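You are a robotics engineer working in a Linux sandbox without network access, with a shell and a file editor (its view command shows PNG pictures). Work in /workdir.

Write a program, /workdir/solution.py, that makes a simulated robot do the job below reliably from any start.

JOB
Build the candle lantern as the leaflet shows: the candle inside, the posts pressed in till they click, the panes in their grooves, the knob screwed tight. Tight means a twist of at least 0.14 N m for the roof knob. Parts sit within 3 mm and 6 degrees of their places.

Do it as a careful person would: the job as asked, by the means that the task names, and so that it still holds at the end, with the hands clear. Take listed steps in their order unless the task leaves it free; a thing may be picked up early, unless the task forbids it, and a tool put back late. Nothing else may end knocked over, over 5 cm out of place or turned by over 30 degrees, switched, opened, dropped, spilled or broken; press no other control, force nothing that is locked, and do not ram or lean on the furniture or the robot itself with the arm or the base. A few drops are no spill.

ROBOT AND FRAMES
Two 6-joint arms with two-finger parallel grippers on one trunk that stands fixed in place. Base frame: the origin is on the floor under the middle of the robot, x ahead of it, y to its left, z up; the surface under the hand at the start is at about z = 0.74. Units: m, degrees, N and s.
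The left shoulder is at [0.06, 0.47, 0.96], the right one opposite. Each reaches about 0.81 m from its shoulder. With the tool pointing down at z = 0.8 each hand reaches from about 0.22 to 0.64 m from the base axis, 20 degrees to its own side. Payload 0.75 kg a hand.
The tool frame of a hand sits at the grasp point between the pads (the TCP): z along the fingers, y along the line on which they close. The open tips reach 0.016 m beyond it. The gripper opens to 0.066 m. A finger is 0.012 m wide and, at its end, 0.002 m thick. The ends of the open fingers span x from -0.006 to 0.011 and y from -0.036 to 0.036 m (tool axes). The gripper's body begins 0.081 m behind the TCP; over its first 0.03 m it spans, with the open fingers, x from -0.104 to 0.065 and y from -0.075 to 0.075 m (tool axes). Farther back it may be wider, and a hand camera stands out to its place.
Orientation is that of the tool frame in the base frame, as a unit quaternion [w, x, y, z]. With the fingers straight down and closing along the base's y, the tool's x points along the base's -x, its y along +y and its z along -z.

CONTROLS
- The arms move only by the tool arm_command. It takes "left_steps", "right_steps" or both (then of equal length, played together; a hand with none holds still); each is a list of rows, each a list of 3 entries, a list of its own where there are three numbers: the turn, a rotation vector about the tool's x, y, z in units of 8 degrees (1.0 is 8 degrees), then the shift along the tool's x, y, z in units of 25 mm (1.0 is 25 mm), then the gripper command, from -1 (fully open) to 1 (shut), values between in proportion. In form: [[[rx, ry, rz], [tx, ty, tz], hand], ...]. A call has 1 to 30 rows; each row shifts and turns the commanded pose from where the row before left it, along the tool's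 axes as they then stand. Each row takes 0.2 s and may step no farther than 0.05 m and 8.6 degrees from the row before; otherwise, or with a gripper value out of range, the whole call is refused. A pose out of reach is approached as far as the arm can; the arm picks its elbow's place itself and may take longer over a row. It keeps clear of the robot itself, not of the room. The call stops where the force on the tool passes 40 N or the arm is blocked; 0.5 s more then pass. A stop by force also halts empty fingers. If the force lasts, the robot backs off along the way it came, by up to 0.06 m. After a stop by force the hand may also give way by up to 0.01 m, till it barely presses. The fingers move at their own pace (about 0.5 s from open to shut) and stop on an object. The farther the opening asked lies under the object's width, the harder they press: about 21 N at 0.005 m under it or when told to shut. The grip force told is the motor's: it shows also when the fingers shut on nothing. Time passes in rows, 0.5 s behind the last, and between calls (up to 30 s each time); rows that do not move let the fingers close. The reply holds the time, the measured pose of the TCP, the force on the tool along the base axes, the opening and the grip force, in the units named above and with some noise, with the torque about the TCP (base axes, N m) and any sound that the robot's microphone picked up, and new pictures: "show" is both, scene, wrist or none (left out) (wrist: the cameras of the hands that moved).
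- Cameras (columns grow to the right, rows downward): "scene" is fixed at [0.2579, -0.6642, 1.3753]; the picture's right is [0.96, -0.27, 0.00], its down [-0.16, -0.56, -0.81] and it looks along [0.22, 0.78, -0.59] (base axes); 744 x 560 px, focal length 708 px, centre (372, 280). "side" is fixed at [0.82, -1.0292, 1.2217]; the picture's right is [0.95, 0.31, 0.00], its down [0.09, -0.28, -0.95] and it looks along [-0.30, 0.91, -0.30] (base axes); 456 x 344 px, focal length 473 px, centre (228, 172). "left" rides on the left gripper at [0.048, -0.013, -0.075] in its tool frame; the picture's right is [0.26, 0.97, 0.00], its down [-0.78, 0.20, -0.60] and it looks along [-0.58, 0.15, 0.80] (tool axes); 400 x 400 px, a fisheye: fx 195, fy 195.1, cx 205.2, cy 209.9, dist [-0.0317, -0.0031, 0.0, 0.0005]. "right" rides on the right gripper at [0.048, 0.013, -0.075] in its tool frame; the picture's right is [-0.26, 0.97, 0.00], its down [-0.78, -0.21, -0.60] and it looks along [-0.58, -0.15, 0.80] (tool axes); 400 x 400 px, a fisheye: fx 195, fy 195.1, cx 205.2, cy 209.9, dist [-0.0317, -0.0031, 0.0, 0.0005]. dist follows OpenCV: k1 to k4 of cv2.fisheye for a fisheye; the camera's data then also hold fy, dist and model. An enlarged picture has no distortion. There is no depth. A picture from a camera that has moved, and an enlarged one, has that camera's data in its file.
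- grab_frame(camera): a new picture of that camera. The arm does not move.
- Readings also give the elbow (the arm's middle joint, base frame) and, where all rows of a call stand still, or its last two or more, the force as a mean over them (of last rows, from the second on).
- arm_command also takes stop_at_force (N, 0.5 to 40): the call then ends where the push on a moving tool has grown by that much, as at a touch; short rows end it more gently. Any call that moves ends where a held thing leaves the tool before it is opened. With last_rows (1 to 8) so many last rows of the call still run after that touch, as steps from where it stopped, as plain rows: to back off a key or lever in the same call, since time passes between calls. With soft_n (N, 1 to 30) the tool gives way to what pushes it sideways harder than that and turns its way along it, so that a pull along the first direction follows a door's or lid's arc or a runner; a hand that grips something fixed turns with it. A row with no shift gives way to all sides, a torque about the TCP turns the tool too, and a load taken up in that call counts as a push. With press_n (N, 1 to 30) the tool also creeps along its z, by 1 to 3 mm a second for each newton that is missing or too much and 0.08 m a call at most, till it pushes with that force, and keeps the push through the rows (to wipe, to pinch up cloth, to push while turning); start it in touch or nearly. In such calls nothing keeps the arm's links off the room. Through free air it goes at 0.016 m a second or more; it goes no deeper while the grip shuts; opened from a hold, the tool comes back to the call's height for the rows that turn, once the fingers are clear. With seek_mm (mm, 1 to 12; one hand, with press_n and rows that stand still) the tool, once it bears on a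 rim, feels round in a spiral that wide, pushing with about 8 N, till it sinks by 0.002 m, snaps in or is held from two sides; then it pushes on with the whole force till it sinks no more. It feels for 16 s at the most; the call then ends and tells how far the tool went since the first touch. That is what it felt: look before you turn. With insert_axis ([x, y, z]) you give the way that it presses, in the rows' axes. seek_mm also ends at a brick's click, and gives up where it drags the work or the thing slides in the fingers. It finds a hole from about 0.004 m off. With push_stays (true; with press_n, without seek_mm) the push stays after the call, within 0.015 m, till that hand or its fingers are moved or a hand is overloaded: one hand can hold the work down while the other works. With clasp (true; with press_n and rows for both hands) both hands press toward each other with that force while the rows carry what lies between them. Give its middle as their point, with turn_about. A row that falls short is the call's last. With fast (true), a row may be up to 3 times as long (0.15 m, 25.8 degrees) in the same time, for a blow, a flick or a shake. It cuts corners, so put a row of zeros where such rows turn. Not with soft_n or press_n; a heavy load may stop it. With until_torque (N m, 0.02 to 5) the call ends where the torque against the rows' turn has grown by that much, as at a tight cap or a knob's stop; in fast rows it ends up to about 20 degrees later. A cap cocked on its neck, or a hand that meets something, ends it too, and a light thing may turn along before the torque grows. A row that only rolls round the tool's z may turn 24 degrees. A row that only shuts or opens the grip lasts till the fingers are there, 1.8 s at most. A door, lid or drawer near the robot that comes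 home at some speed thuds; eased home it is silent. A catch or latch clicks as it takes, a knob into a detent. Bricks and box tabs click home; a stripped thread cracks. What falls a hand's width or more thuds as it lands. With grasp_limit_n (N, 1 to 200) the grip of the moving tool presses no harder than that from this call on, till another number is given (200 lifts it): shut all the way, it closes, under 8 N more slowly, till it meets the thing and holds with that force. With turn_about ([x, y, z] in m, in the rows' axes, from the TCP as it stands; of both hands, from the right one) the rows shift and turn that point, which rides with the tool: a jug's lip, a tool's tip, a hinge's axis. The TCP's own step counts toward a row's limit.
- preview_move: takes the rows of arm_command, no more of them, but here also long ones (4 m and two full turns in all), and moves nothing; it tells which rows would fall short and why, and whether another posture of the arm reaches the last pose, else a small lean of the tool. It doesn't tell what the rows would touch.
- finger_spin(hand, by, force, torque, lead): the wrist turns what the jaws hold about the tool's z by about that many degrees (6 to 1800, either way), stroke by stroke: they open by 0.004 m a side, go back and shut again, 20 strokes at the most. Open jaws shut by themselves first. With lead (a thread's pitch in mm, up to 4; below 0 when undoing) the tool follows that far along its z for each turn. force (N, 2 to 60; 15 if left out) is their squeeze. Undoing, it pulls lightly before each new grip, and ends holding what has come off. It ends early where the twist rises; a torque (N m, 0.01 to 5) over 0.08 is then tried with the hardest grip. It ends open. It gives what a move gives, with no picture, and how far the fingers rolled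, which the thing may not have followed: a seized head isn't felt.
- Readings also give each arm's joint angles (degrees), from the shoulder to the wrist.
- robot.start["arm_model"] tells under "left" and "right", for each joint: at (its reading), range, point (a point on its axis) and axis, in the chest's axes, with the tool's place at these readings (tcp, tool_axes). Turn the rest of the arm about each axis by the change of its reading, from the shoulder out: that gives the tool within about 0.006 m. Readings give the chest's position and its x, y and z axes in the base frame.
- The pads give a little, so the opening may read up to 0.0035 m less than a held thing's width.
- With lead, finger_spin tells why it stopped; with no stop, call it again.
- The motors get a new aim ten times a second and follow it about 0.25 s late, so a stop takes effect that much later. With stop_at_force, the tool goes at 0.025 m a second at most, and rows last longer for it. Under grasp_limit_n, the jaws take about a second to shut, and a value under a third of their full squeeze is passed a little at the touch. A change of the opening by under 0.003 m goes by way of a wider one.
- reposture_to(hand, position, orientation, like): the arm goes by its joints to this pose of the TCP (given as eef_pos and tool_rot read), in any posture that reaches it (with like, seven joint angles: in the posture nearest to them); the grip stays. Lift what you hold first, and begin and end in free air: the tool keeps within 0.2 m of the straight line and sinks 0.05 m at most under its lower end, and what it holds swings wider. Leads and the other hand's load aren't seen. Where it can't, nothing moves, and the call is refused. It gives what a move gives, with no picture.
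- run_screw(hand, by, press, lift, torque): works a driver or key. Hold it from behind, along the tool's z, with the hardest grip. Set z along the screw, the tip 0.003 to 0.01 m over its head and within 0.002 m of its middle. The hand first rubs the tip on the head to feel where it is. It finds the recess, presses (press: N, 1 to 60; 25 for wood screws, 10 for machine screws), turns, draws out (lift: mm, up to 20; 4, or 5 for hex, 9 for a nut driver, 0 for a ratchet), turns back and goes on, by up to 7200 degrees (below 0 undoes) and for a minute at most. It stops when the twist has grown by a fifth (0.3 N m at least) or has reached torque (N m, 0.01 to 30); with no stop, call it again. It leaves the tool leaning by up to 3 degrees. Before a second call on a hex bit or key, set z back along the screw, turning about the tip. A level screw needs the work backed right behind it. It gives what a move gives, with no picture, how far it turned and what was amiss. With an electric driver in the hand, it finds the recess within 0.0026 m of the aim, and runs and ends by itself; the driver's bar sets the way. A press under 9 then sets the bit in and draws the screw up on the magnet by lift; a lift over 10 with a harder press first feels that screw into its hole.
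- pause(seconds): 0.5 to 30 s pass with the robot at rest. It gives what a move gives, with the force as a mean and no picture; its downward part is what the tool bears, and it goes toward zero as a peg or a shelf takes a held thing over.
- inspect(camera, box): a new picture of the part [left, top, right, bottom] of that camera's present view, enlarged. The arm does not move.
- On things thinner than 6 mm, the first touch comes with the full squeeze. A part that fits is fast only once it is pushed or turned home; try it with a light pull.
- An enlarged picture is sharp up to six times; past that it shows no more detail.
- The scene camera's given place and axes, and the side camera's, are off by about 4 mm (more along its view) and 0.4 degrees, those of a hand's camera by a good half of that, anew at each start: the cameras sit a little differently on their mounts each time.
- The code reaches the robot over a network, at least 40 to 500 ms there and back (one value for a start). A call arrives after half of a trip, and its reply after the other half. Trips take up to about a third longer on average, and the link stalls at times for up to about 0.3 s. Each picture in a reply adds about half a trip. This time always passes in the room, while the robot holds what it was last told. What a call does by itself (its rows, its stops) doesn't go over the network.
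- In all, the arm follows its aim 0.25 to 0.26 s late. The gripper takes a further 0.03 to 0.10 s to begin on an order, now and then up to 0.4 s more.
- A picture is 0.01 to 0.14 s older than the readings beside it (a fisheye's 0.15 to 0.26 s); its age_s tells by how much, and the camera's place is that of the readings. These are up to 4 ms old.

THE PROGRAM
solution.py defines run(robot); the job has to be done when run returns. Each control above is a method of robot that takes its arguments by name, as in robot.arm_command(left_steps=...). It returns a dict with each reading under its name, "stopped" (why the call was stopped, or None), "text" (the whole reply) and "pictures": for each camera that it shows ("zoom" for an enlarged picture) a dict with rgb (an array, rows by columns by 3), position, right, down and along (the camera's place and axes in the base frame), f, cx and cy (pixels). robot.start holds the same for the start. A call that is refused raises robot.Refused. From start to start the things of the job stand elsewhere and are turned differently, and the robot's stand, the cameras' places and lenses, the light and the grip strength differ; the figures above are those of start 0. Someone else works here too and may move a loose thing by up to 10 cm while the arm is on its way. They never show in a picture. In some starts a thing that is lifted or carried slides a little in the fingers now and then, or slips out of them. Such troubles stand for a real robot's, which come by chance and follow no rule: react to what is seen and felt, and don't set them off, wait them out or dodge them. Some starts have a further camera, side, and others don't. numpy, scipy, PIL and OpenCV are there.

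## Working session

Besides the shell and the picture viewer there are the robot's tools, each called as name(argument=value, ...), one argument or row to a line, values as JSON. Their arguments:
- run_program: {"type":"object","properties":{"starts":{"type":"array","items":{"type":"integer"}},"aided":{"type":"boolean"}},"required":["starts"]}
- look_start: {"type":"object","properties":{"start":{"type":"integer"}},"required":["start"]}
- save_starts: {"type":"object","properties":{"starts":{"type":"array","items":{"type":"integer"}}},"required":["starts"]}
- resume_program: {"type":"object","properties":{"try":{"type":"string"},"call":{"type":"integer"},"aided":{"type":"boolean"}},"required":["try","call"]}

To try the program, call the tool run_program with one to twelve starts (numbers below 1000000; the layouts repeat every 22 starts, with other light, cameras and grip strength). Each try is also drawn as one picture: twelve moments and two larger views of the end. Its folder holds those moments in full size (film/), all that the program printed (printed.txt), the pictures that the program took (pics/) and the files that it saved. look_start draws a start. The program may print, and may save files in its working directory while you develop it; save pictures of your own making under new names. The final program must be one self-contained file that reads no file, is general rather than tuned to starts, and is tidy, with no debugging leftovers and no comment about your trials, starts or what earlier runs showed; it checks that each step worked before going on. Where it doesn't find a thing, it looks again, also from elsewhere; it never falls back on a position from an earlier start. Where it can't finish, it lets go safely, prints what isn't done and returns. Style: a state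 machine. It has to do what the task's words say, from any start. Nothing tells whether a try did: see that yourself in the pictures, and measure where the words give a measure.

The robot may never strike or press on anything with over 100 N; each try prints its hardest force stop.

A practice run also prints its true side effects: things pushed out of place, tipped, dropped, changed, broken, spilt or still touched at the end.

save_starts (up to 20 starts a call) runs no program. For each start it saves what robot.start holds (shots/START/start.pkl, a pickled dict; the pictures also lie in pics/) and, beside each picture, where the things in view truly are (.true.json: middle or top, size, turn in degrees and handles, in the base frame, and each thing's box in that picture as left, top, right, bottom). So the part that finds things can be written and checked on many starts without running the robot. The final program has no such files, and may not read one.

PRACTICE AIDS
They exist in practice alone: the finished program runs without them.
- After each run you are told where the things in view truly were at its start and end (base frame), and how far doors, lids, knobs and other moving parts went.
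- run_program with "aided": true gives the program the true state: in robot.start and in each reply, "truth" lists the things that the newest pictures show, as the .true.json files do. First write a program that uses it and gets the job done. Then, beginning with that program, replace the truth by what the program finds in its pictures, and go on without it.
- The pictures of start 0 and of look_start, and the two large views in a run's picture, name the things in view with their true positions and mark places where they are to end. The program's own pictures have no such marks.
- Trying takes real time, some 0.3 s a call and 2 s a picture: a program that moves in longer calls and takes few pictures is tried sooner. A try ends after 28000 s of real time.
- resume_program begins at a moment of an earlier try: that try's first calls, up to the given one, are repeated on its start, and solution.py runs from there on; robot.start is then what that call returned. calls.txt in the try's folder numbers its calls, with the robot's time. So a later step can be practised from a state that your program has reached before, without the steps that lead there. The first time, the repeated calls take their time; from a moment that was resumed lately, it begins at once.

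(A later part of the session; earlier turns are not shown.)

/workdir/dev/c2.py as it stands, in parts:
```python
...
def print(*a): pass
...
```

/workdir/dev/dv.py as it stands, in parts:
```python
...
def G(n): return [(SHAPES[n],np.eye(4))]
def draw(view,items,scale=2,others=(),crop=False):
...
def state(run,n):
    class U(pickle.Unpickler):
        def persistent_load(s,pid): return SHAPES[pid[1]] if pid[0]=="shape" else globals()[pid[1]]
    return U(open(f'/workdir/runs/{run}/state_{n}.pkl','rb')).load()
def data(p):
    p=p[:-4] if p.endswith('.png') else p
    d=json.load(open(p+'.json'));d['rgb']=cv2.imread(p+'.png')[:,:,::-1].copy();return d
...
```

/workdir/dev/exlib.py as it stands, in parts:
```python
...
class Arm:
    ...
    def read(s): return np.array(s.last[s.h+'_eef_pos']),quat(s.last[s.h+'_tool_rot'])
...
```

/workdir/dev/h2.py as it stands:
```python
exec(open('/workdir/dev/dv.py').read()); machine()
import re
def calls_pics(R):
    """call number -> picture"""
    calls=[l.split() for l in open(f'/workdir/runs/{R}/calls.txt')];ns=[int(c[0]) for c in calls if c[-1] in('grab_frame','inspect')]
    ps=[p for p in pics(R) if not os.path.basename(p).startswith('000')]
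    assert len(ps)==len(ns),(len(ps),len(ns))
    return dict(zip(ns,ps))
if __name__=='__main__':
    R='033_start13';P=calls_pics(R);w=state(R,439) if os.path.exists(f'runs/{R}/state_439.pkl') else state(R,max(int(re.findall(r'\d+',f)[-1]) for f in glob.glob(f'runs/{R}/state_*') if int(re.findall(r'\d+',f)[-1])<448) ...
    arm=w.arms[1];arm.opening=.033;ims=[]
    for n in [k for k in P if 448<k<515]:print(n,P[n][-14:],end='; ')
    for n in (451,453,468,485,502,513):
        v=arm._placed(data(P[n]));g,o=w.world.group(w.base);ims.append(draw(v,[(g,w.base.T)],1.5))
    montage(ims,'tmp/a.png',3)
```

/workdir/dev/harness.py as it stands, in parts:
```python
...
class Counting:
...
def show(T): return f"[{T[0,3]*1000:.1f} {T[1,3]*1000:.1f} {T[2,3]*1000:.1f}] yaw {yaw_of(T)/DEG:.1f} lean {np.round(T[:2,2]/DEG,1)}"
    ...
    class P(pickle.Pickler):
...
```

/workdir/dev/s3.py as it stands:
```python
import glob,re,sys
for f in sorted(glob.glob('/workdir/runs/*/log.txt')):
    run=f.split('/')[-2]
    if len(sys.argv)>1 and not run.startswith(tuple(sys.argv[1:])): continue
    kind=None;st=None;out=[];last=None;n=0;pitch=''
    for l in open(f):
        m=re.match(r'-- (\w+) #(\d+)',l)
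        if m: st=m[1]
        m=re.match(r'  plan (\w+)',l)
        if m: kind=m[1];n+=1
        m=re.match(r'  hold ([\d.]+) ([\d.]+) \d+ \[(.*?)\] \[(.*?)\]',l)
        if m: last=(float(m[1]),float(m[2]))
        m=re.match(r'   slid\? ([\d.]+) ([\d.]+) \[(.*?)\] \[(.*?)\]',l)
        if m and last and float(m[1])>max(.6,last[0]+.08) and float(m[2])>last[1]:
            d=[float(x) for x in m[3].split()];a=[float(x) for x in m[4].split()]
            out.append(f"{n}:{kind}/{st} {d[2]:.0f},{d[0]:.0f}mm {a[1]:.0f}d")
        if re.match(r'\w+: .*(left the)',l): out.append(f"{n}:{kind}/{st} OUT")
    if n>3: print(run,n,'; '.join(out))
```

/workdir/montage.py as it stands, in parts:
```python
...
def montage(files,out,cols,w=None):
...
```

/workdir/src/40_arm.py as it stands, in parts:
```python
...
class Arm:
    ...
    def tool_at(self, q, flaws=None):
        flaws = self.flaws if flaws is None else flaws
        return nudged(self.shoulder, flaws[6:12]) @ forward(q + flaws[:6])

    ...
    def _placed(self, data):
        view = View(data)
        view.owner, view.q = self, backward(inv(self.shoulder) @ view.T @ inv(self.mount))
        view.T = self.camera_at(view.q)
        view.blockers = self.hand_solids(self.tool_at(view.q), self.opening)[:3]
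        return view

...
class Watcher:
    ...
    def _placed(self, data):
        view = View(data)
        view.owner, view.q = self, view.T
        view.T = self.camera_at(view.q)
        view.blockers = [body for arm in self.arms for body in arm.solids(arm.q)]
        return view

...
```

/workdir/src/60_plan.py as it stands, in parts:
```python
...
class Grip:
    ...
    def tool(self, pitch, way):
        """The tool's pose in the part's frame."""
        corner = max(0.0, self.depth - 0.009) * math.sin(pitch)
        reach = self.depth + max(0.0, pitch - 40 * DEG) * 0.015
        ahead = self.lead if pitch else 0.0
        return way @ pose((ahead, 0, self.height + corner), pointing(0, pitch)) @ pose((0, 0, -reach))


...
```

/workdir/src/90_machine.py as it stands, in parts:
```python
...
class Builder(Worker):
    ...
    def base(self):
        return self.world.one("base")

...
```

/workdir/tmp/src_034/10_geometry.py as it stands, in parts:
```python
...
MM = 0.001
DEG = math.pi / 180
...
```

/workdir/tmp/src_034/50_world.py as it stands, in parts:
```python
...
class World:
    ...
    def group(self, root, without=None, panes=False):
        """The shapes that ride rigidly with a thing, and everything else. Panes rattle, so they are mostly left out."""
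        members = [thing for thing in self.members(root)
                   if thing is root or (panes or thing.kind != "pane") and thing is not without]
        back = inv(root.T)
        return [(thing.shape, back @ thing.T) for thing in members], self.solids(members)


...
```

run_program(
  starts=[63,24,67,69,71,74,81,66],
  aided=true,
)

```text
start 63: the program ran to its end; ended at 1240 s after 672 calls; force stops 0; side effects: none; picture: runs/036_start63/film.png
truly, at the start (base frame, m): lantern base middle [0.528, 0.041, 0.752], turned 94.0 degrees; candle socket middle [0.341, -0.195, 0.748], turned 142.0 degrees; red pillar candle middle [0.573, -0.237, 0.771], turned 85.0 degrees; amber glass pane middle [0.482, 0.213, 0.796], turned -66.0 degrees; amber glass pane middle [0.521, 0.23, 0.796], turned -66.0 degrees; amber glass pane middle [0.558, 0.246, 0.796], turned -66.0 degrees; amber glass pane middle [0.592, 0.261, 0.796], turned -66.0 degrees; top frame middle [0.452, -0.136, 0.746], turned -86.0 degrees; lantern roof middle [0.592, -0.133, 0.772], turned -86.0 degrees; lantern post middle [0.297, 0.141, 0.809], turned -72.0 degrees; lantern post middle [0.316, 0.084, 0.809], turned -72.0 degrees; lantern post middle [0.355, 0.159, 0.809], turned -72.0 degrees; lantern post middle [0.373, 0.102, 0.809], turned -72.0 degrees; roof knob middle [0.308, 0.004, 0.751], turned -161.0 degrees; post rack middle [0.335, 0.121, 0.75], turned -72.0 degrees; pane rack middle [0.538, 0.237, 0.752], turned -66.0 degrees
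truly, at the end (base frame, m): lantern base middle [0.332, 0.016, 0.752], turned 96.0 degrees; candle socket middle [0.332, 0.016, 0.768], turned 101.0 degrees; red pillar candle middle [0.333, 0.015, 0.794], turned 126.0 degrees; amber glass pane middle [0.337, -0.029, 0.814], turned 6.0 degrees; amber glass pane middle [0.376, 0.021, 0.814], turned -84.0 degrees; amber glass pane middle [0.289, 0.011, 0.814], turned -84.0 degrees; amber glass pane middle [0.327, 0.059, 0.814], turned 6.0 degrees; top frame middle [0.332, 0.015, 0.872], turned -84.0 degrees; lantern roof middle [0.332, 0.015, 0.903], turned -85.0 degrees; lantern post middle [0.381, -0.023, 0.814], turned -84.0 degrees; lantern post middle [0.371, 0.064, 0.814], turned -83.0 degrees; lantern post middle [0.293, -0.033, 0.814], turned -84.0 degrees; lantern post middle [0.284, 0.055, 0.814], turned -84.0 degrees; roof knob middle [0.332, 0.015, 0.938], turned -139.0 degrees; post rack middle [0.336, 0.156, 0.75], turned -79.0 degrees; pane rack middle [0.537, 0.238, 0.752], turned -66.0 degrees
fetch: the fingers missed the knob
recover: not found: knob
fetch: the knob is not where it was
END filled 13 calls 672 t 1239.8 cpu 102

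start 24: the program ran to its end; ended at 1154 s after 547 calls; force stops 0; side effects: none; picture: runs/036_start24/film.png
truly, at the start (base frame, m): lantern base middle [0.442, 0.034, 0.752], turned 68.0 degrees; candle socket middle [0.299, -0.071, 0.748], turned 113.0 degrees; red pillar candle middle [0.295, -0.246, 0.771], turned -87.0 degrees; amber glass pane middle [0.532, 0.209, 0.796], turned -76.0 degrees; amber glass pane middle [0.574, 0.219, 0.796], turned -76.0 degrees; amber glass pane middle [0.613, 0.228, 0.796], turned -76.0 degrees; amber glass pane middle [0.649, 0.237, 0.796], turned -76.0 degrees; top frame middle [0.464, -0.138, 0.746], turned -1.0 degrees; lantern roof middle [0.615, -0.168, 0.772], turned -163.0 degrees; lantern post middle [0.3, 0.224, 0.809], turned -65.0 degrees; lantern post middle [0.325, 0.169, 0.809], turned -65.0 degrees; lantern post middle [0.355, 0.249, 0.809], turned -65.0 degrees; lantern post middle [0.38, 0.195, 0.809], turned -65.0 degrees; roof knob middle [0.645, 0.032, 0.751], turned -47.0 degrees; post rack middle [0.34, 0.209, 0.75], turned -65.0 degrees; pane rack middle [0.592, 0.223, 0.752], turned -76.0 degrees
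truly, at the end (base frame, m): lantern base middle [0.369, 0.056, 0.752], turned 82.0 degrees; candle socket middle [0.368, 0.057, 0.768], turned 161.0 degrees; red pillar candle middle [0.368, 0.056, 0.794], turned 10.0 degrees; amber glass pane middle [0.363, 0.013, 0.814], turned -8.0 degrees; amber glass pane middle [0.412, 0.051, 0.814], turned -98.0 degrees; amber glass pane middle [0.325, 0.062, 0.814], turned -98.0 degrees; amber glass pane middle [0.374, 0.1, 0.814], turned -8.0 degrees; top frame middle [0.368, 0.057, 0.872], turned -8.0 degrees; lantern roof middle [0.368, 0.057, 0.903], turned -98.0 degrees; lantern post middle [0.406, 0.007, 0.814], turned -98.0 degrees; lantern post middle [0.418, 0.094, 0.814], turned -8.0 degrees; lantern post middle [0.319, 0.019, 0.814], turned -98.0 degrees; lantern post middle [0.331, 0.106, 0.814], turned -98.0 degrees; roof knob middle [0.368, 0.057, 0.938], turned 66.0 degrees; post rack middle [0.338, 0.209, 0.75], turned -69.0 degrees; blue t-shirt middle [0.528, -0.8, 0.742], its own corners (two of the hem, then the upper outer ends) [[0.297, -0.967, 0.742], [0.297, -0.634, 0.742], [0.643, -0.548, 0.743], [0.643, -1.052, 0.743]], the middle of its top edge [0.731, -0.8, 0.742], 100% lying open
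END filled 13 calls 547 t 1153.9 cpu 92

start 67: the program ran to its end; ended at 1380 s after 585 calls; force stops 0; side effects: none; picture: runs/036_start67/film.png
truly, at the start (base frame, m): lantern base middle [0.493, 0.012, 0.752], turned -91.0 degrees; candle socket middle [0.364, -0.02, 0.748], turned -167.0 degrees; red pillar candle middle [0.356, -0.191, 0.771], turned 20.0 degrees; amber glass pane middle [0.48, 0.235, 0.796], turned -71.0 degrees; amber glass pane middle [0.521, 0.249, 0.796], turned -71.0 degrees; amber glass pane middle [0.559, 0.262, 0.796], turned -71.0 degrees; amber glass pane middle [0.594, 0.274, 0.796], turned -71.0 degrees; top frame middle [0.461, -0.156, 0.746], turned 84.0 degrees; lantern roof middle [0.597, -0.14, 0.772], turned -90.0 degrees; lantern post middle [0.308, 0.21, 0.809], turned -81.0 degrees; lantern post middle [0.318, 0.151, 0.809], turned -81.0 degrees; lantern post middle [0.368, 0.219, 0.809], turned -81.0 degrees; lantern post middle [0.377, 0.16, 0.809], turned -81.0 degrees; roof knob middle [0.65, -0.037, 0.751], turned -57.0 degrees; post rack middle [0.343, 0.185, 0.75], turned -81.0 degrees; pane rack middle [0.538, 0.255, 0.752], turned -71.0 degrees
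truly, at the end (base frame, m): lantern base middle [0.33, 0.026, 0.752], turned -90.0 degrees; candle socket middle [0.33, 0.027, 0.768], turned 142.0 degrees; red pillar candle middle [0.33, 0.027, 0.794], turned -10.0 degrees; amber glass pane middle [0.33, -0.018, 0.814], turned 0.0 degrees; amber glass pane middle [0.373, 0.026, 0.814], turned -90.0 degrees; amber glass pane middle [0.286, 0.027, 0.814], turned -90.0 degrees; amber glass pane middle [0.33, 0.07, 0.814], turned 0.0 degrees; top frame middle [0.33, 0.027, 0.872], turned 90.0 degrees; lantern roof middle [0.33, 0.027, 0.903], turned -91.0 degrees; lantern post middle [0.373, -0.018, 0.814], turned -90.0 degrees; lantern post middle [0.374, 0.07, 0.814], turned -90.0 degrees; lantern post middle [0.285, -0.018, 0.814], turned -90.0 degrees; lantern post middle [0.286, 0.07, 0.814], turned -90.0 degrees; roof knob middle [0.33, 0.027, 0.938], turned 50.0 degrees; blue t-shirt middle [0.528, -0.8, 0.742], its own corners (two of the hem, then the upper outer ends) [[0.297, -0.967, 0.742], [0.297, -0.634, 0.742], [0.643, -0.548, 0.743], [0.643, -1.052, 0.743]], the middle of its top edge [0.731, -0.8, 0.742], 100% lying open; post rack middle [0.339, 0.188, 0.75], turned -80.0 degrees
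END filled 13 calls 585 t 1378.8 cpu 94

start 69: the program ran to its end; ended at 1231 s after 584 calls; force stops 0; side effects: none; picture: runs/036_start69/film.png
truly, at the start (base frame, m): lantern base middle [0.49, 0.087, 0.752], turned -96.0 degrees; candle socket middle [0.306, 0.026, 0.748], turned -148.0 degrees; red pillar candle middle [0.324, -0.075, 0.771], turned 53.0 degrees; amber glass pane middle [0.48, 0.233, 0.796], turned -82.0 degrees; amber glass pane middle [0.522, 0.238, 0.796], turned -82.0 degrees; amber glass pane middle [0.562, 0.244, 0.796], turned -82.0 degrees; amber glass pane middle [0.599, 0.249, 0.796], turned -82.0 degrees; top frame middle [0.445, -0.108, 0.746], turned -105.0 degrees; lantern roof middle [0.593, -0.096, 0.772], turned -86.0 degrees; lantern post middle [0.31, 0.228, 0.809], turned -99.0 degrees; lantern post middle [0.301, 0.169, 0.809], turned -99.0 degrees; lantern post middle [0.37, 0.219, 0.809], turned -99.0 degrees; lantern post middle [0.36, 0.16, 0.809], turned -99.0 degrees; roof knob middle [0.598, 0.023, 0.751], turned -1.0 degrees; post rack middle [0.335, 0.194, 0.75], turned -99.0 degrees; pane rack middle [0.54, 0.241, 0.752], turned -82.0 degrees
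truly, at the end (base frame, m): lantern base middle [0.353, 0.053, 0.752], turned -98.0 degrees; candle socket middle [0.353, 0.053, 0.768], turned -142.0 degrees; red pillar candle middle [0.354, 0.053, 0.794], turned 102.0 degrees; amber glass pane middle [0.348, 0.009, 0.814], turned -8.0 degrees; amber glass pane middle [0.397, 0.047, 0.814], turned -98.0 degrees; amber glass pane middle [0.309, 0.059, 0.814], turned -98.0 degrees; amber glass pane middle [0.36, 0.096, 0.814], turned -8.0 degrees; top frame middle [0.353, 0.053, 0.872], turned -98.0 degrees; lantern roof middle [0.353, 0.053, 0.903], turned -100.0 degrees; lantern post middle [0.391, 0.003, 0.814], turned 172.0 degrees; lantern post middle [0.304, 0.015, 0.814], turned 172.0 degrees; lantern post middle [0.403, 0.09, 0.814], turned -98.0 degrees; lantern post middle [0.316, 0.102, 0.814], turned 172.0 degrees; roof knob middle [0.353, 0.053, 0.938], turned 69.0 degrees; blue t-shirt middle [0.529, -0.75, 0.742], its own corners (two of the hem, then the upper outer ends) [[0.297, -0.916, 0.742], [0.297, -0.583, 0.742], [0.643, -0.497, 0.743], [0.643, -1.002, 0.743]], the middle of its top edge [0.731, -0.75, 0.742], 100% lying open; post rack middle [0.333, 0.196, 0.75], turned -99.0 degrees
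retry: candle 1
END filled 13 calls 584 t 1230.0 cpu 95

start 71: the program ran to its end; ended at 1225 s after 636 calls; force stops 0; side effects: none; picture: runs/036_start71/film.png
truly, at the start (base frame, m): lantern base middle [0.505, 0.039, 0.752], turned -151.0 degrees; candle socket middle [0.314, 0.103, 0.748], turned 56.0 degrees; red pillar candle middle [0.34, -0.104, 0.771], turned 91.0 degrees; amber glass pane middle [0.502, 0.232, 0.796], turned -104.0 degrees; amber glass pane middle [0.543, 0.221, 0.796], turned -104.0 degrees; amber glass pane middle [0.582, 0.211, 0.796], turned -104.0 degrees; amber glass pane middle [0.618, 0.202, 0.796], turned -104.0 degrees; top frame middle [0.445, -0.162, 0.746], turned -100.0 degrees; lantern roof middle [0.599, -0.193, 0.772], turned -86.0 degrees; lantern post middle [0.301, 0.251, 0.809], turned -98.0 degrees; lantern post middle [0.293, 0.192, 0.809], turned -98.0 degrees; lantern post middle [0.361, 0.243, 0.809], turned -98.0 degrees; lantern post middle [0.353, 0.184, 0.809], turned -98.0 degrees; roof knob middle [0.355, -0.025, 0.751], turned 180.0 degrees; post rack middle [0.327, 0.217, 0.75], turned -98.0 degrees; pane rack middle [0.561, 0.216, 0.752], turned -104.0 degrees
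truly, at the end (base frame, m): lantern base middle [0.444, 0.092, 0.752], turned -113.0 degrees; candle socket middle [0.444, 0.091, 0.768], turned 58.0 degrees; red pillar candle middle [0.445, 0.091, 0.794], turned -173.0 degrees; amber glass pane middle [0.427, 0.051, 0.814], turned -23.0 degrees; amber glass pane middle [0.462, 0.133, 0.814], turned -23.0 degrees; amber glass pane middle [0.403, 0.109, 0.814], turned -113.0 degrees; amber glass pane middle [0.484, 0.075, 0.814], turned -113.0 degrees; top frame middle [0.444, 0.092, 0.872], turned -23.0 degrees; lantern roof middle [0.601, -0.186, 0.772], turned -94.0 degrees; lantern post middle [0.468, 0.035, 0.814], turned -112.0 degrees; lantern post middle [0.502, 0.116, 0.814], turned -113.0 degrees; lantern post middle [0.387, 0.068, 0.814], turned -113.0 degrees; lantern post middle [0.42, 0.15, 0.814], turned -113.0 degrees; roof knob middle [0.355, -0.025, 0.751], turned 180.0 degrees; post rack middle [0.323, 0.22, 0.75], turned -97.0 degrees; blue t-shirt middle [0.528, -0.8, 0.742], its own corners (two of the hem, then the upper outer ends) [[0.297, -0.967, 0.742], [0.297, -0.634, 0.742], [0.643, -0.548, 0.743], [0.643, -1.052, 0.743]], the middle of its top edge [0.731, -0.8, 0.742], 100% lying open
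align: the roof cannot be made out in the fingers
align: the roof cannot be made out in the fingers
align: the roof cannot be made out in the fingers
not done: roof, knob
END filled 11 calls 636 t 1224.5 cpu 111

start 74: the program ran to its end; ended at 1366 s after 566 calls; force stops 0; side effects: none; picture: runs/036_start74/film.png
truly, at the start (base frame, m): lantern base middle [0.406, 0.058, 0.752], turned 178.0 degrees; candle socket middle [0.326, -0.138, 0.748], turned -61.0 degrees; red pillar candle middle [0.586, -0.006, 0.771], turned -123.0 degrees; amber glass pane middle [0.495, 0.258, 0.796], turned -106.0 degrees; amber glass pane middle [0.536, 0.246, 0.796], turned -106.0 degrees; amber glass pane middle [0.575, 0.235, 0.796], turned -106.0 degrees; amber glass pane middle [0.61, 0.225, 0.796], turned -106.0 degrees; top frame middle [0.459, -0.186, 0.746], turned -114.0 degrees; lantern roof middle [0.61, -0.152, 0.772], turned -89.0 degrees; lantern post middle [0.32, 0.235, 0.809], turned -75.0 degrees; lantern post middle [0.335, 0.177, 0.809], turned -75.0 degrees; lantern post middle [0.378, 0.25, 0.809], turned -75.0 degrees; lantern post middle [0.393, 0.192, 0.809], turned -75.0 degrees; roof knob middle [0.459, -0.071, 0.751], turned -95.0 degrees; post rack middle [0.357, 0.213, 0.75], turned -75.0 degrees; pane rack middle [0.554, 0.241, 0.752], turned -106.0 degrees
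truly, at the end (base frame, m): lantern base middle [0.405, 0.059, 0.752], turned 178.0 degrees; candle socket middle [0.405, 0.059, 0.768], turned -105.0 degrees; red pillar candle middle [0.405, 0.06, 0.794], turned -145.0 degrees; amber glass pane middle [0.404, 0.015, 0.814], turned -2.0 degrees; amber glass pane middle [0.45, 0.057, 0.814], turned -92.0 degrees; amber glass pane middle [0.362, 0.061, 0.814], turned -92.0 degrees; amber glass pane middle [0.407, 0.103, 0.814], turned -2.0 degrees; top frame middle [0.404, 0.06, 0.872], turned 178.0 degrees; lantern roof middle [0.404, 0.06, 0.903], turned -93.0 degrees; lantern post middle [0.447, 0.014, 0.814], turned -92.0 degrees; lantern post middle [0.451, 0.102, 0.814], turned -3.0 degrees; lantern post middle [0.359, 0.017, 0.814], turned -92.0 degrees; lantern post middle [0.363, 0.105, 0.814], turned -92.0 degrees; roof knob middle [0.404, 0.06, 0.938], turned -30.0 degrees; post rack middle [0.355, 0.215, 0.75], turned -76.0 degrees; blue t-shirt middle [0.528, -0.8, 0.742], its own corners (two of the hem, then the upper outer ends) [[0.297, -0.967, 0.742], [0.297, -0.634, 0.742], [0.643, -0.548, 0.743], [0.643, -1.052, 0.743]], the middle of its top edge [0.731, -0.8, 0.742], 100% lying open
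fetch: the frame has left the fingers
recover: the right arm stopped in row 1 (right hand): the held thing left the tool
END filled 13 calls 566 t 1364.7 cpu 96

start 81: the program ran to its end; ended at 1285 s after 662 calls; force stops 0; side effects: none; picture: runs/036_start81/film.png
truly, at the start (base frame, m): lantern base middle [0.487, 0.008, 0.752], turned -6.0 degrees; candle socket middle [0.359, -0.126, 0.748], turned 61.0 degrees; red pillar candle middle [0.353, 0.025, 0.771], turned -36.0 degrees; amber glass pane middle [0.545, 0.164, 0.796], turned -96.0 degrees; amber glass pane middle [0.587, 0.16, 0.796], turned -96.0 degrees; amber glass pane middle [0.627, 0.155, 0.796], turned -96.0 degrees; amber glass pane middle [0.664, 0.151, 0.796], turned -96.0 degrees; top frame middle [0.48, -0.166, 0.746], turned -81.0 degrees; lantern roof middle [0.657, -0.184, 0.772], turned -160.0 degrees; lantern post middle [0.412, 0.232, 0.809], turned -80.0 degrees; lantern post middle [0.423, 0.173, 0.809], turned -80.0 degrees; lantern post middle [0.471, 0.243, 0.809], turned -80.0 degrees; lantern post middle [0.482, 0.184, 0.809], turned -80.0 degrees; roof knob middle [0.342, 0.121, 0.751], turned 146.0 degrees; post rack middle [0.447, 0.208, 0.75], turned -80.0 degrees; pane rack middle [0.606, 0.158, 0.752], turned -96.0 degrees
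truly, at the end (base frame, m): lantern base middle [0.372, 0.06, 0.752], turned -7.0 degrees; candle socket middle [0.373, 0.059, 0.768], turned 15.0 degrees; red pillar candle middle [0.374, 0.059, 0.794], turned -53.0 degrees; amber glass pane middle [0.416, 0.054, 0.814], turned -97.0 degrees; amber glass pane middle [0.368, 0.016, 0.814], turned -7.0 degrees; amber glass pane middle [0.329, 0.064, 0.814], turned -97.0 degrees; amber glass pane middle [0.378, 0.103, 0.814], turned -7.0 degrees; top frame middle [0.372, 0.06, 0.872], turned -8.0 degrees; lantern roof middle [0.372, 0.06, 0.903], turned -99.0 degrees; lantern post middle [0.411, 0.01, 0.814], turned 173.0 degrees; lantern post middle [0.323, 0.021, 0.814], turned -97.0 degrees; lantern post middle [0.422, 0.098, 0.814], turned -97.0 degrees; lantern post middle [0.334, 0.109, 0.814], turned 173.0 degrees; roof knob middle [0.372, 0.06, 0.938], turned 90.0 degrees; post rack middle [0.417, 0.203, 0.75], turned -86.0 degrees; blue t-shirt middle [0.579, -0.8, 0.742], its own corners (two of the hem, then the upper outer ends) [[0.347, -0.966, 0.742], [0.347, -0.633, 0.742], [0.693, -0.547, 0.743], [0.694, -1.052, 0.743]], the middle of its top edge [0.781, -0.8, 0.742], 100% lying open
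fetch: the roof is not where it was
retry: post 1
retry: post 1
retry: frame 1
END filled 13 calls 662 t 1285.1 cpu 99

start 66: the program ran to its end; ended at 1064 s after 575 calls; force stops 0; side effects: none; picture: runs/036_start66/film.png
truly, at the start (base frame, m): lantern base middle [0.436, 0.013, 0.752], turned -84.0 degrees; candle socket middle [0.302, -0.066, 0.748], turned 42.0 degrees; red pillar candle middle [0.311, 0.079, 0.771], turned 78.0 degrees; amber glass pane middle [0.499, 0.182, 0.796], turned -95.0 degrees; amber glass pane middle [0.542, 0.178, 0.796], turned -95.0 degrees; amber glass pane middle [0.582, 0.174, 0.796], turned -95.0 degrees; amber glass pane middle [0.619, 0.171, 0.796], turned -95.0 degrees; top frame middle [0.432, -0.177, 0.746], turned 41.0 degrees; lantern roof middle [0.618, -0.126, 0.772], turned -75.0 degrees; lantern post middle [0.308, 0.251, 0.809], turned -101.0 degrees; lantern post middle [0.296, 0.192, 0.809], turned -101.0 degrees; lantern post middle [0.366, 0.24, 0.809], turned -101.0 degrees; lantern post middle [0.355, 0.181, 0.809], turned -101.0 degrees; roof knob middle [0.561, 0.072, 0.751], turned -149.0 degrees; post rack middle [0.331, 0.216, 0.75], turned -101.0 degrees; pane rack middle [0.56, 0.176, 0.752], turned -95.0 degrees
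truly, at the end (base frame, m): lantern base middle [0.398, 0.079, 0.752], turned -73.0 degrees; candle socket middle [0.398, 0.079, 0.768], turned 81.0 degrees; red pillar candle middle [0.399, 0.078, 0.794], turned 96.0 degrees; amber glass pane middle [0.41, 0.038, 0.814], turned 17.0 degrees; amber glass pane middle [0.44, 0.092, 0.814], turned -73.0 degrees; amber glass pane middle [0.356, 0.066, 0.814], turned -73.0 degrees; amber glass pane middle [0.385, 0.121, 0.814], turned 17.0 degrees; top frame middle [0.397, 0.08, 0.872], turned 107.0 degrees; lantern roof middle [0.396, 0.08, 0.903], turned -73.0 degrees; lantern post middle [0.453, 0.05, 0.814], turned -73.0 degrees; lantern post middle [0.368, 0.024, 0.814], turned -163.0 degrees; lantern post middle [0.427, 0.134, 0.814], turned -163.0 degrees; lantern post middle [0.343, 0.109, 0.814], turned -163.0 degrees; roof knob middle [0.396, 0.08, 0.938], turned -1.0 degrees; post rack middle [0.329, 0.218, 0.75], turned -101.0 degrees; blue t-shirt middle [0.528, -0.8, 0.742], its own corners (two of the hem, then the upper outer ends) [[0.297, -0.967, 0.742], [0.297, -0.634, 0.742], [0.643, -0.548, 0.743], [0.643, -1.052, 0.743]], the middle of its top edge [0.731, -0.8, 0.742], 100% lying open
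fetch: the candle is not where it was
END filled 13 calls 575 t 1063.4 cpu 100
```

```bash
cd /workdir && grep -n "plan roof" runs/036_start71/log.txt; awk '/plan roof/{f=1} f' runs/036_start71/log.txt | grep -v review | cut -c1-200 | head -70
```

```text
395:  plan roof seat 0.4 right [598.6 -200.9 792.1] yaw 94.2 lean [-2.7 36.7] -> [440.8 85.0 923.1] yaw 67.4 lean [14.2 34. ]
  plan roof seat 0.4 right [598.6 -200.9 792.1] yaw 94.2 lean [-2.7 36.7] -> [440.8 85.0 923.1] yaw 67.4 lean [14.2 34. ]
  track roof 0.91 0.69 222 [-0.01  0.3   0.09] [-0.06 -0.05  0.3 ]
  other base 0.54 143
  other pane rack 0.41 186
  pinch roof miss [ 0.4 -0.2  1.6] opening 32.7
  hold 0.76 0.67 216 [ 0.2  -0.07 -1.68] [0.26 0.39 0.13] 32.7
   slid? 0.78 0.67 [ 0.25 -0.07 -1.8 ] [0.26 0.5  0.14]
-- carry #459 t=857.8
-- align #460 t=865.1
  hold 0.5 0.55 217 [ 0.72  0.77 -1.22] [ 1.09 -0.76  1.75] 32.7
   slid? 0.52 0.5 [ 0.04  0.32 -1.34] [0.86 4.37 0.7 ]
  hold 0.49 0.58 215 [ 0.39  0.16 -1.94] [ 0.98 -0.82  1.46] 32.7
   slid? 0.52 0.54 [ 1.67  0.32 -3.48] [ 0.25 -4.13  0.54]
  aligned 0.69 [-0.95 -0.68 -0.66] off [ 0.61  0.99 13.66] [ 0.25  0.14 -0.08]
-- insert #470 t=878.8
  lower 0.0 push None: [0.61 2.7  7.86] [ 0.88  0.13 -0.38] [-0.7 -1.   1.7] 32.7
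  lower 0.0 push 7: [0.69 2.27 5.97] [ 0.81 -0.05 -0.17] [-4.6 -6.9 10.6] 32.7
retry: roof 1
-- align #473 t=885.8
  hold 0.47 0.47 215 [ 0.29 -0.01 -1.95] [0.43 0.77 0.31] 32.7
   slid? 0.36 0.53 [ 1.69  0.31 -2.82] [ 0.68 -1.81  0.53]
  hold 0.43 0.48 217 [ 1.01  0.05 -1.19] [0.57 0.53 0.62] 32.7
   slid? 0.35 0.51 [ 3.02  0.39 -3.14] [ 0.66 -0.03  0.26]
  aligned 0.22 [ 0.48  0.12 -0.38] off [-0.39 -0.29 13.38] [-0.22  0.09 -0.23]
-- insert #482 t=897.5
  lower 0.0 push None: [1.15 0.63 5.3 ] [ 0.39 -0.26  0.13] [-4.5 -6.8 -3.8] 32.7
  lower 0.0 push 7: [1.4  2.57 4.9 ] [ 0.94 -0.36  0.23] [ 3.2  4.5 12.6] 32.7
retry: roof 2
-- align #485 t=904.2
  hold 0.48 0.47 214 [ 0.88  0.08 -1.5 ] [0.68 1.04 0.76] 32.7
   slid? 0.51 0.47 [ 0.77  0.03 -1.88] [0.51 2.61 0.33]
  hold 0.51 0.51 215 [ 0.78  0.06 -1.76] [0.82 1.01 0.68] 32.7
   slid? 0.53 0.52 [ 5.81  0.42 -4.88] [-0.01 -9.44  0.18]
  aligned 0.17 [ 0.26  0.13 -0.46] off [ 0.8  -2.19 13.46] [-0.08 -0.02  0.07]
-- insert #492 t=913.0
  lower 0.0 push None: [1.41 0.3  5.57] [ 0.87 -0.37  0.15] [3.  4.3 0.2] 32.7
  lower 0.0 push 7: [1.57 0.33 5.46] [ 0.72 -0.59  0.17] [-4.5 -6.1 12. ] 32.6
retry: roof 3
-- align #495 t=919.8
  hold 0.39 0.48 216 [ 0.71  0.36 -0.94] [0.69 0.76 0.93] 32.7
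   slid? 0.5 0.51 [ 6.3   0.77 -6.12] [ 0.   -9.24  0.19]
  hold 0.44 0.48 215 [ 0.47  0.35 -1.52] [0.9  1.03 0.85] 32.7
   slid? 0.45 0.49 [ 2.29  0.34 -4.35] [ 0.44  3.6  -0.25]
  aligned 0.51 [ 0.24 -0.24 -1.26] off [ 0.3   2.24 14.26] [ 0.07 -0.01  0.04]
-- insert #501 t=927.2
  lower 0.0 push None: [1.73 3.73 6.38] [ 0.69 -0.45  0.18] [-3.7 -3.7  0.2] 32.6
  lower 0.0 push 7: [1.32 4.73 5.58] [ 0.9  -0.25 -0.01] [ 3.5  3.1 12.7] 32.6
retry: roof 4
-- align #504 t=934.1
  hold 0.42 0.48 217 [ 0.92  0.43 -1.24] [0.7  0.96 0.91] 32.6
   slid? 0.45 0.48 [ 1.53  0.28 -3.93] [ 0.51  3.81 -0.14]
  hold 0.48 0.47 215 [-0.14  0.28 -1.66] [0.93 1.13 0.69] 32.6
   slid? 0.5 0.51 [ 6.5   0.71 -6.43] [-0.15 -9.51  0.08]
  aligned 0.57 [-0.33  0.02 -0.17] off [-1.58 -1.01 13.17] [ 0.16 -0.03 -0.01]
-- insert #513 t=945.7
  lower 0.0 push None: [-0.82  1.66  8.39] [ 0.85  0.37 -0.71] [-0.6 -1.7  0.8] 32.6
  lower 0.0 push 7: [-0.99  2.32  7.72] [ 1.2   0.71 -0.68] [ 3.5  4.1 15.1] 32.6
retry: roof 5
-- align #516 t=952.7
  hold 0.41 0.49 214 [ 1.66  0.56 -2.09] [ 0.47 -1.16  1.11] 32.6
   slid? 0.54 0.48 [ 3.62  0.62 -3.93] [ 0.05 -5.13  0.25]
  hold 0.39 0.44 214 [ 0.72  0.57 -1.58] [ 0.4  -1.28  1.13] 32.6
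   slid? 0.47 0.48 [-1.11 -0.02 -5.01] [ 0.46 10.01 -0.56]
align: the roof cannot be made out in the fingers
== state 519 recover t=955.1 cpu=104
  !!TRUTH roof d=3 dz=-4 tilt=3 at [0.446, 0.092, 0.917]
-- carry #532 t=981.1
-- align #535 t=996.3
  hold 0.37 0.41 217 [ 0.86  0.8  -1.8 ] [ 0.34 -0.87  1.15] 32.6
   slid? 0.49 0.46 [ 0.04  0.29 -2.36] [0.34 7.79 0.4 ]
```

```bash
cd /workdir && python3 dev/s3.py 036; grep -h "supports" runs/036*/log.txt | cut -c1-170
```

```text
036_start24 14 3:post/align -0,-6mm 0d; 6:post/align 2,1mm 0d
036_start63 16 9:pane/align 1,1mm -0d; 11:pane/align -2,2mm -1d
036_start66 15 2:socket/align -2,1mm -2d; 10:pane/align -0,-1mm -0d
036_start67 16 10:pane/insert 0,1mm -0d
036_start69 15 8:pane/align -0,1mm 0d
036_start71 13 9:pane/align 1,2mm -0d; 10:pane/fetch 8,-1mm -4d; 10:pane/align 6,-2mm -0d; 10:pane/insert -1,-1mm 20d
036_start74 15 1:socket/fetch 3,-2mm -2d; 11:frame/fetch OUT; 11:frame/fetch OUT
036_start81 17 10:pane/align -0,2mm -0d
  supports {'base': 0.97, 'frame': 0.98, 'roof': 0.89, 'post rack': 0.46, 'pane rack': 0.88, 'candle': 0.87, 'socket': 0.76, 'knob': 0.85}
  supports {'base': 1.0, 'frame': 0.99, 'roof': 0.89, 'post rack': 0.93, 'pane rack': 0.91, 'candle': 0.88, 'socket': 0.84, 'knob': 0.88}
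  supports {'base': 0.95, 'frame': 0.94, 'roof': 0.85, 'post rack': 0.84, 'pane rack': 0.86, 'candle': 0.86, 'socket': 0.89, 'knob': 0.83}
  supports {'base': 0.98, 'frame': 0.99, 'roof': 0.91, 'post rack': 0.94, 'pane rack': 0.93, 'candle': 0.93, 'socket': 0.38, 'knob': 0.87}
  supports {'base': 0.96, 'frame': 0.97, 'roof': 0.88, 'post rack': 0.92, 'pane rack': 0.94, 'candle': 0.93, 'socket': 0.72, 'knob': 0.86}
  supports {'base': 0.97, 'frame': 0.98, 'roof': 0.89, 'post rack': 0.94, 'pane rack': 0.93, 'candle': 0.93, 'socket': 0.91, 'knob': 0.85}
  supports {'base': 0.97, 'frame': 0.96, 'roof': 0.88, 'post rack': 0.91, 'pane rack': 0.93, 'candle': 0.89, 'socket': 0.88, 'knob': 0.84}
  supports {'base': 0.98, 'frame': 0.97, 'roof': 0.88, 'post rack': 0.86, 'pane rack': 0.91, 'candle': 0.88, 'socket': 0.74, 'knob': 0.85}
```

```bash
cd /workdir && cat > tmp/q.py <<'E'
__name__='x';exec(open('/workdir/dev/h2.py').read())
R='036_start71';P=calls_pics(R)
print([(k,P[k][-13:]) for k in P if 445<k<480])
w=state(R,519);arm=w.job.arm;print(show(arm.grasped),(arm.flaws/np.r_[[DEG]*6,[MM]*3,[DEG]*3,[MM]*3,[DEG]*3]).round(1))
ims=[]
for n in [k for k in P if 445<k<480 and 'right' in P[k]][:6]:
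    v=arm._placed(data(P[n]));tool=arm.tool_at(v.q)
    ims.append(draw(v,[(G('roof'),tool@arm.grasped),w.world.group(w.base,without=w.job.thing)[:1]+(w.base.T,)],1.5))
montage(ims,'tmp/a.png',3)
E
python3 tmp/q.py; sed -n 385,395p runs/036_start71/log.txt | cut -c1-200
```

```text
[(447, '483_right.png'), (448, '484_scene.png'), (450, '486_right.png'), (452, '488_right.png'), (459, '495_right.png'), (461, '497_right.png'), (464, '500_right.png'), (474, '511_right.png'), (478, '515_right.png')]
[32.4 0.2 44.2] yaw -89.6 lean [-37.   -0.2] [-0.   0.   0.  -0.2  1.3 -2.8  2.8 -2.8  0.7 -0.2 -0.3 -0.  -0.5  1.4 -0.7  0.  -0.1 -0.1]
-- insert #441 t=827.9
  lower 0.0 push None: [ 0.87 -1.52  9.54] [-0.66  0.08  0.  ] [1.5 2.1 1. ] 21.0
  lower 0.0 push 8: [ 0.39 -0.29  0.38] [-0.19 -0.12 -0.07] [-0.5  0.7  9.3] 21.0
-- release #443 t=833.6
  track base 0.81 0.51 473 [ 0.31 -0.25  0.07] [ 0.01 -0.01 -0.06]
  seated 0.92 316 [0.46 0.17 0.73] [-0.07  0.21  0.17] match 0.7
== state 447 decide t=838.3 cpu=97
-- sight #448 t=838.3
  track base 0.85 0.57 709 [-0.37  0.46  0.65] [-0.03  0.03  0.14]
-- fetch #450 t=841.2
  plan roof seat 0.4 right [598.6 -200.9 792.1] yaw 94.2 lean [-2.7 36.7] -> [440.8 85.0 923.1] yaw 67.4 lean [14.2 34. ]
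```

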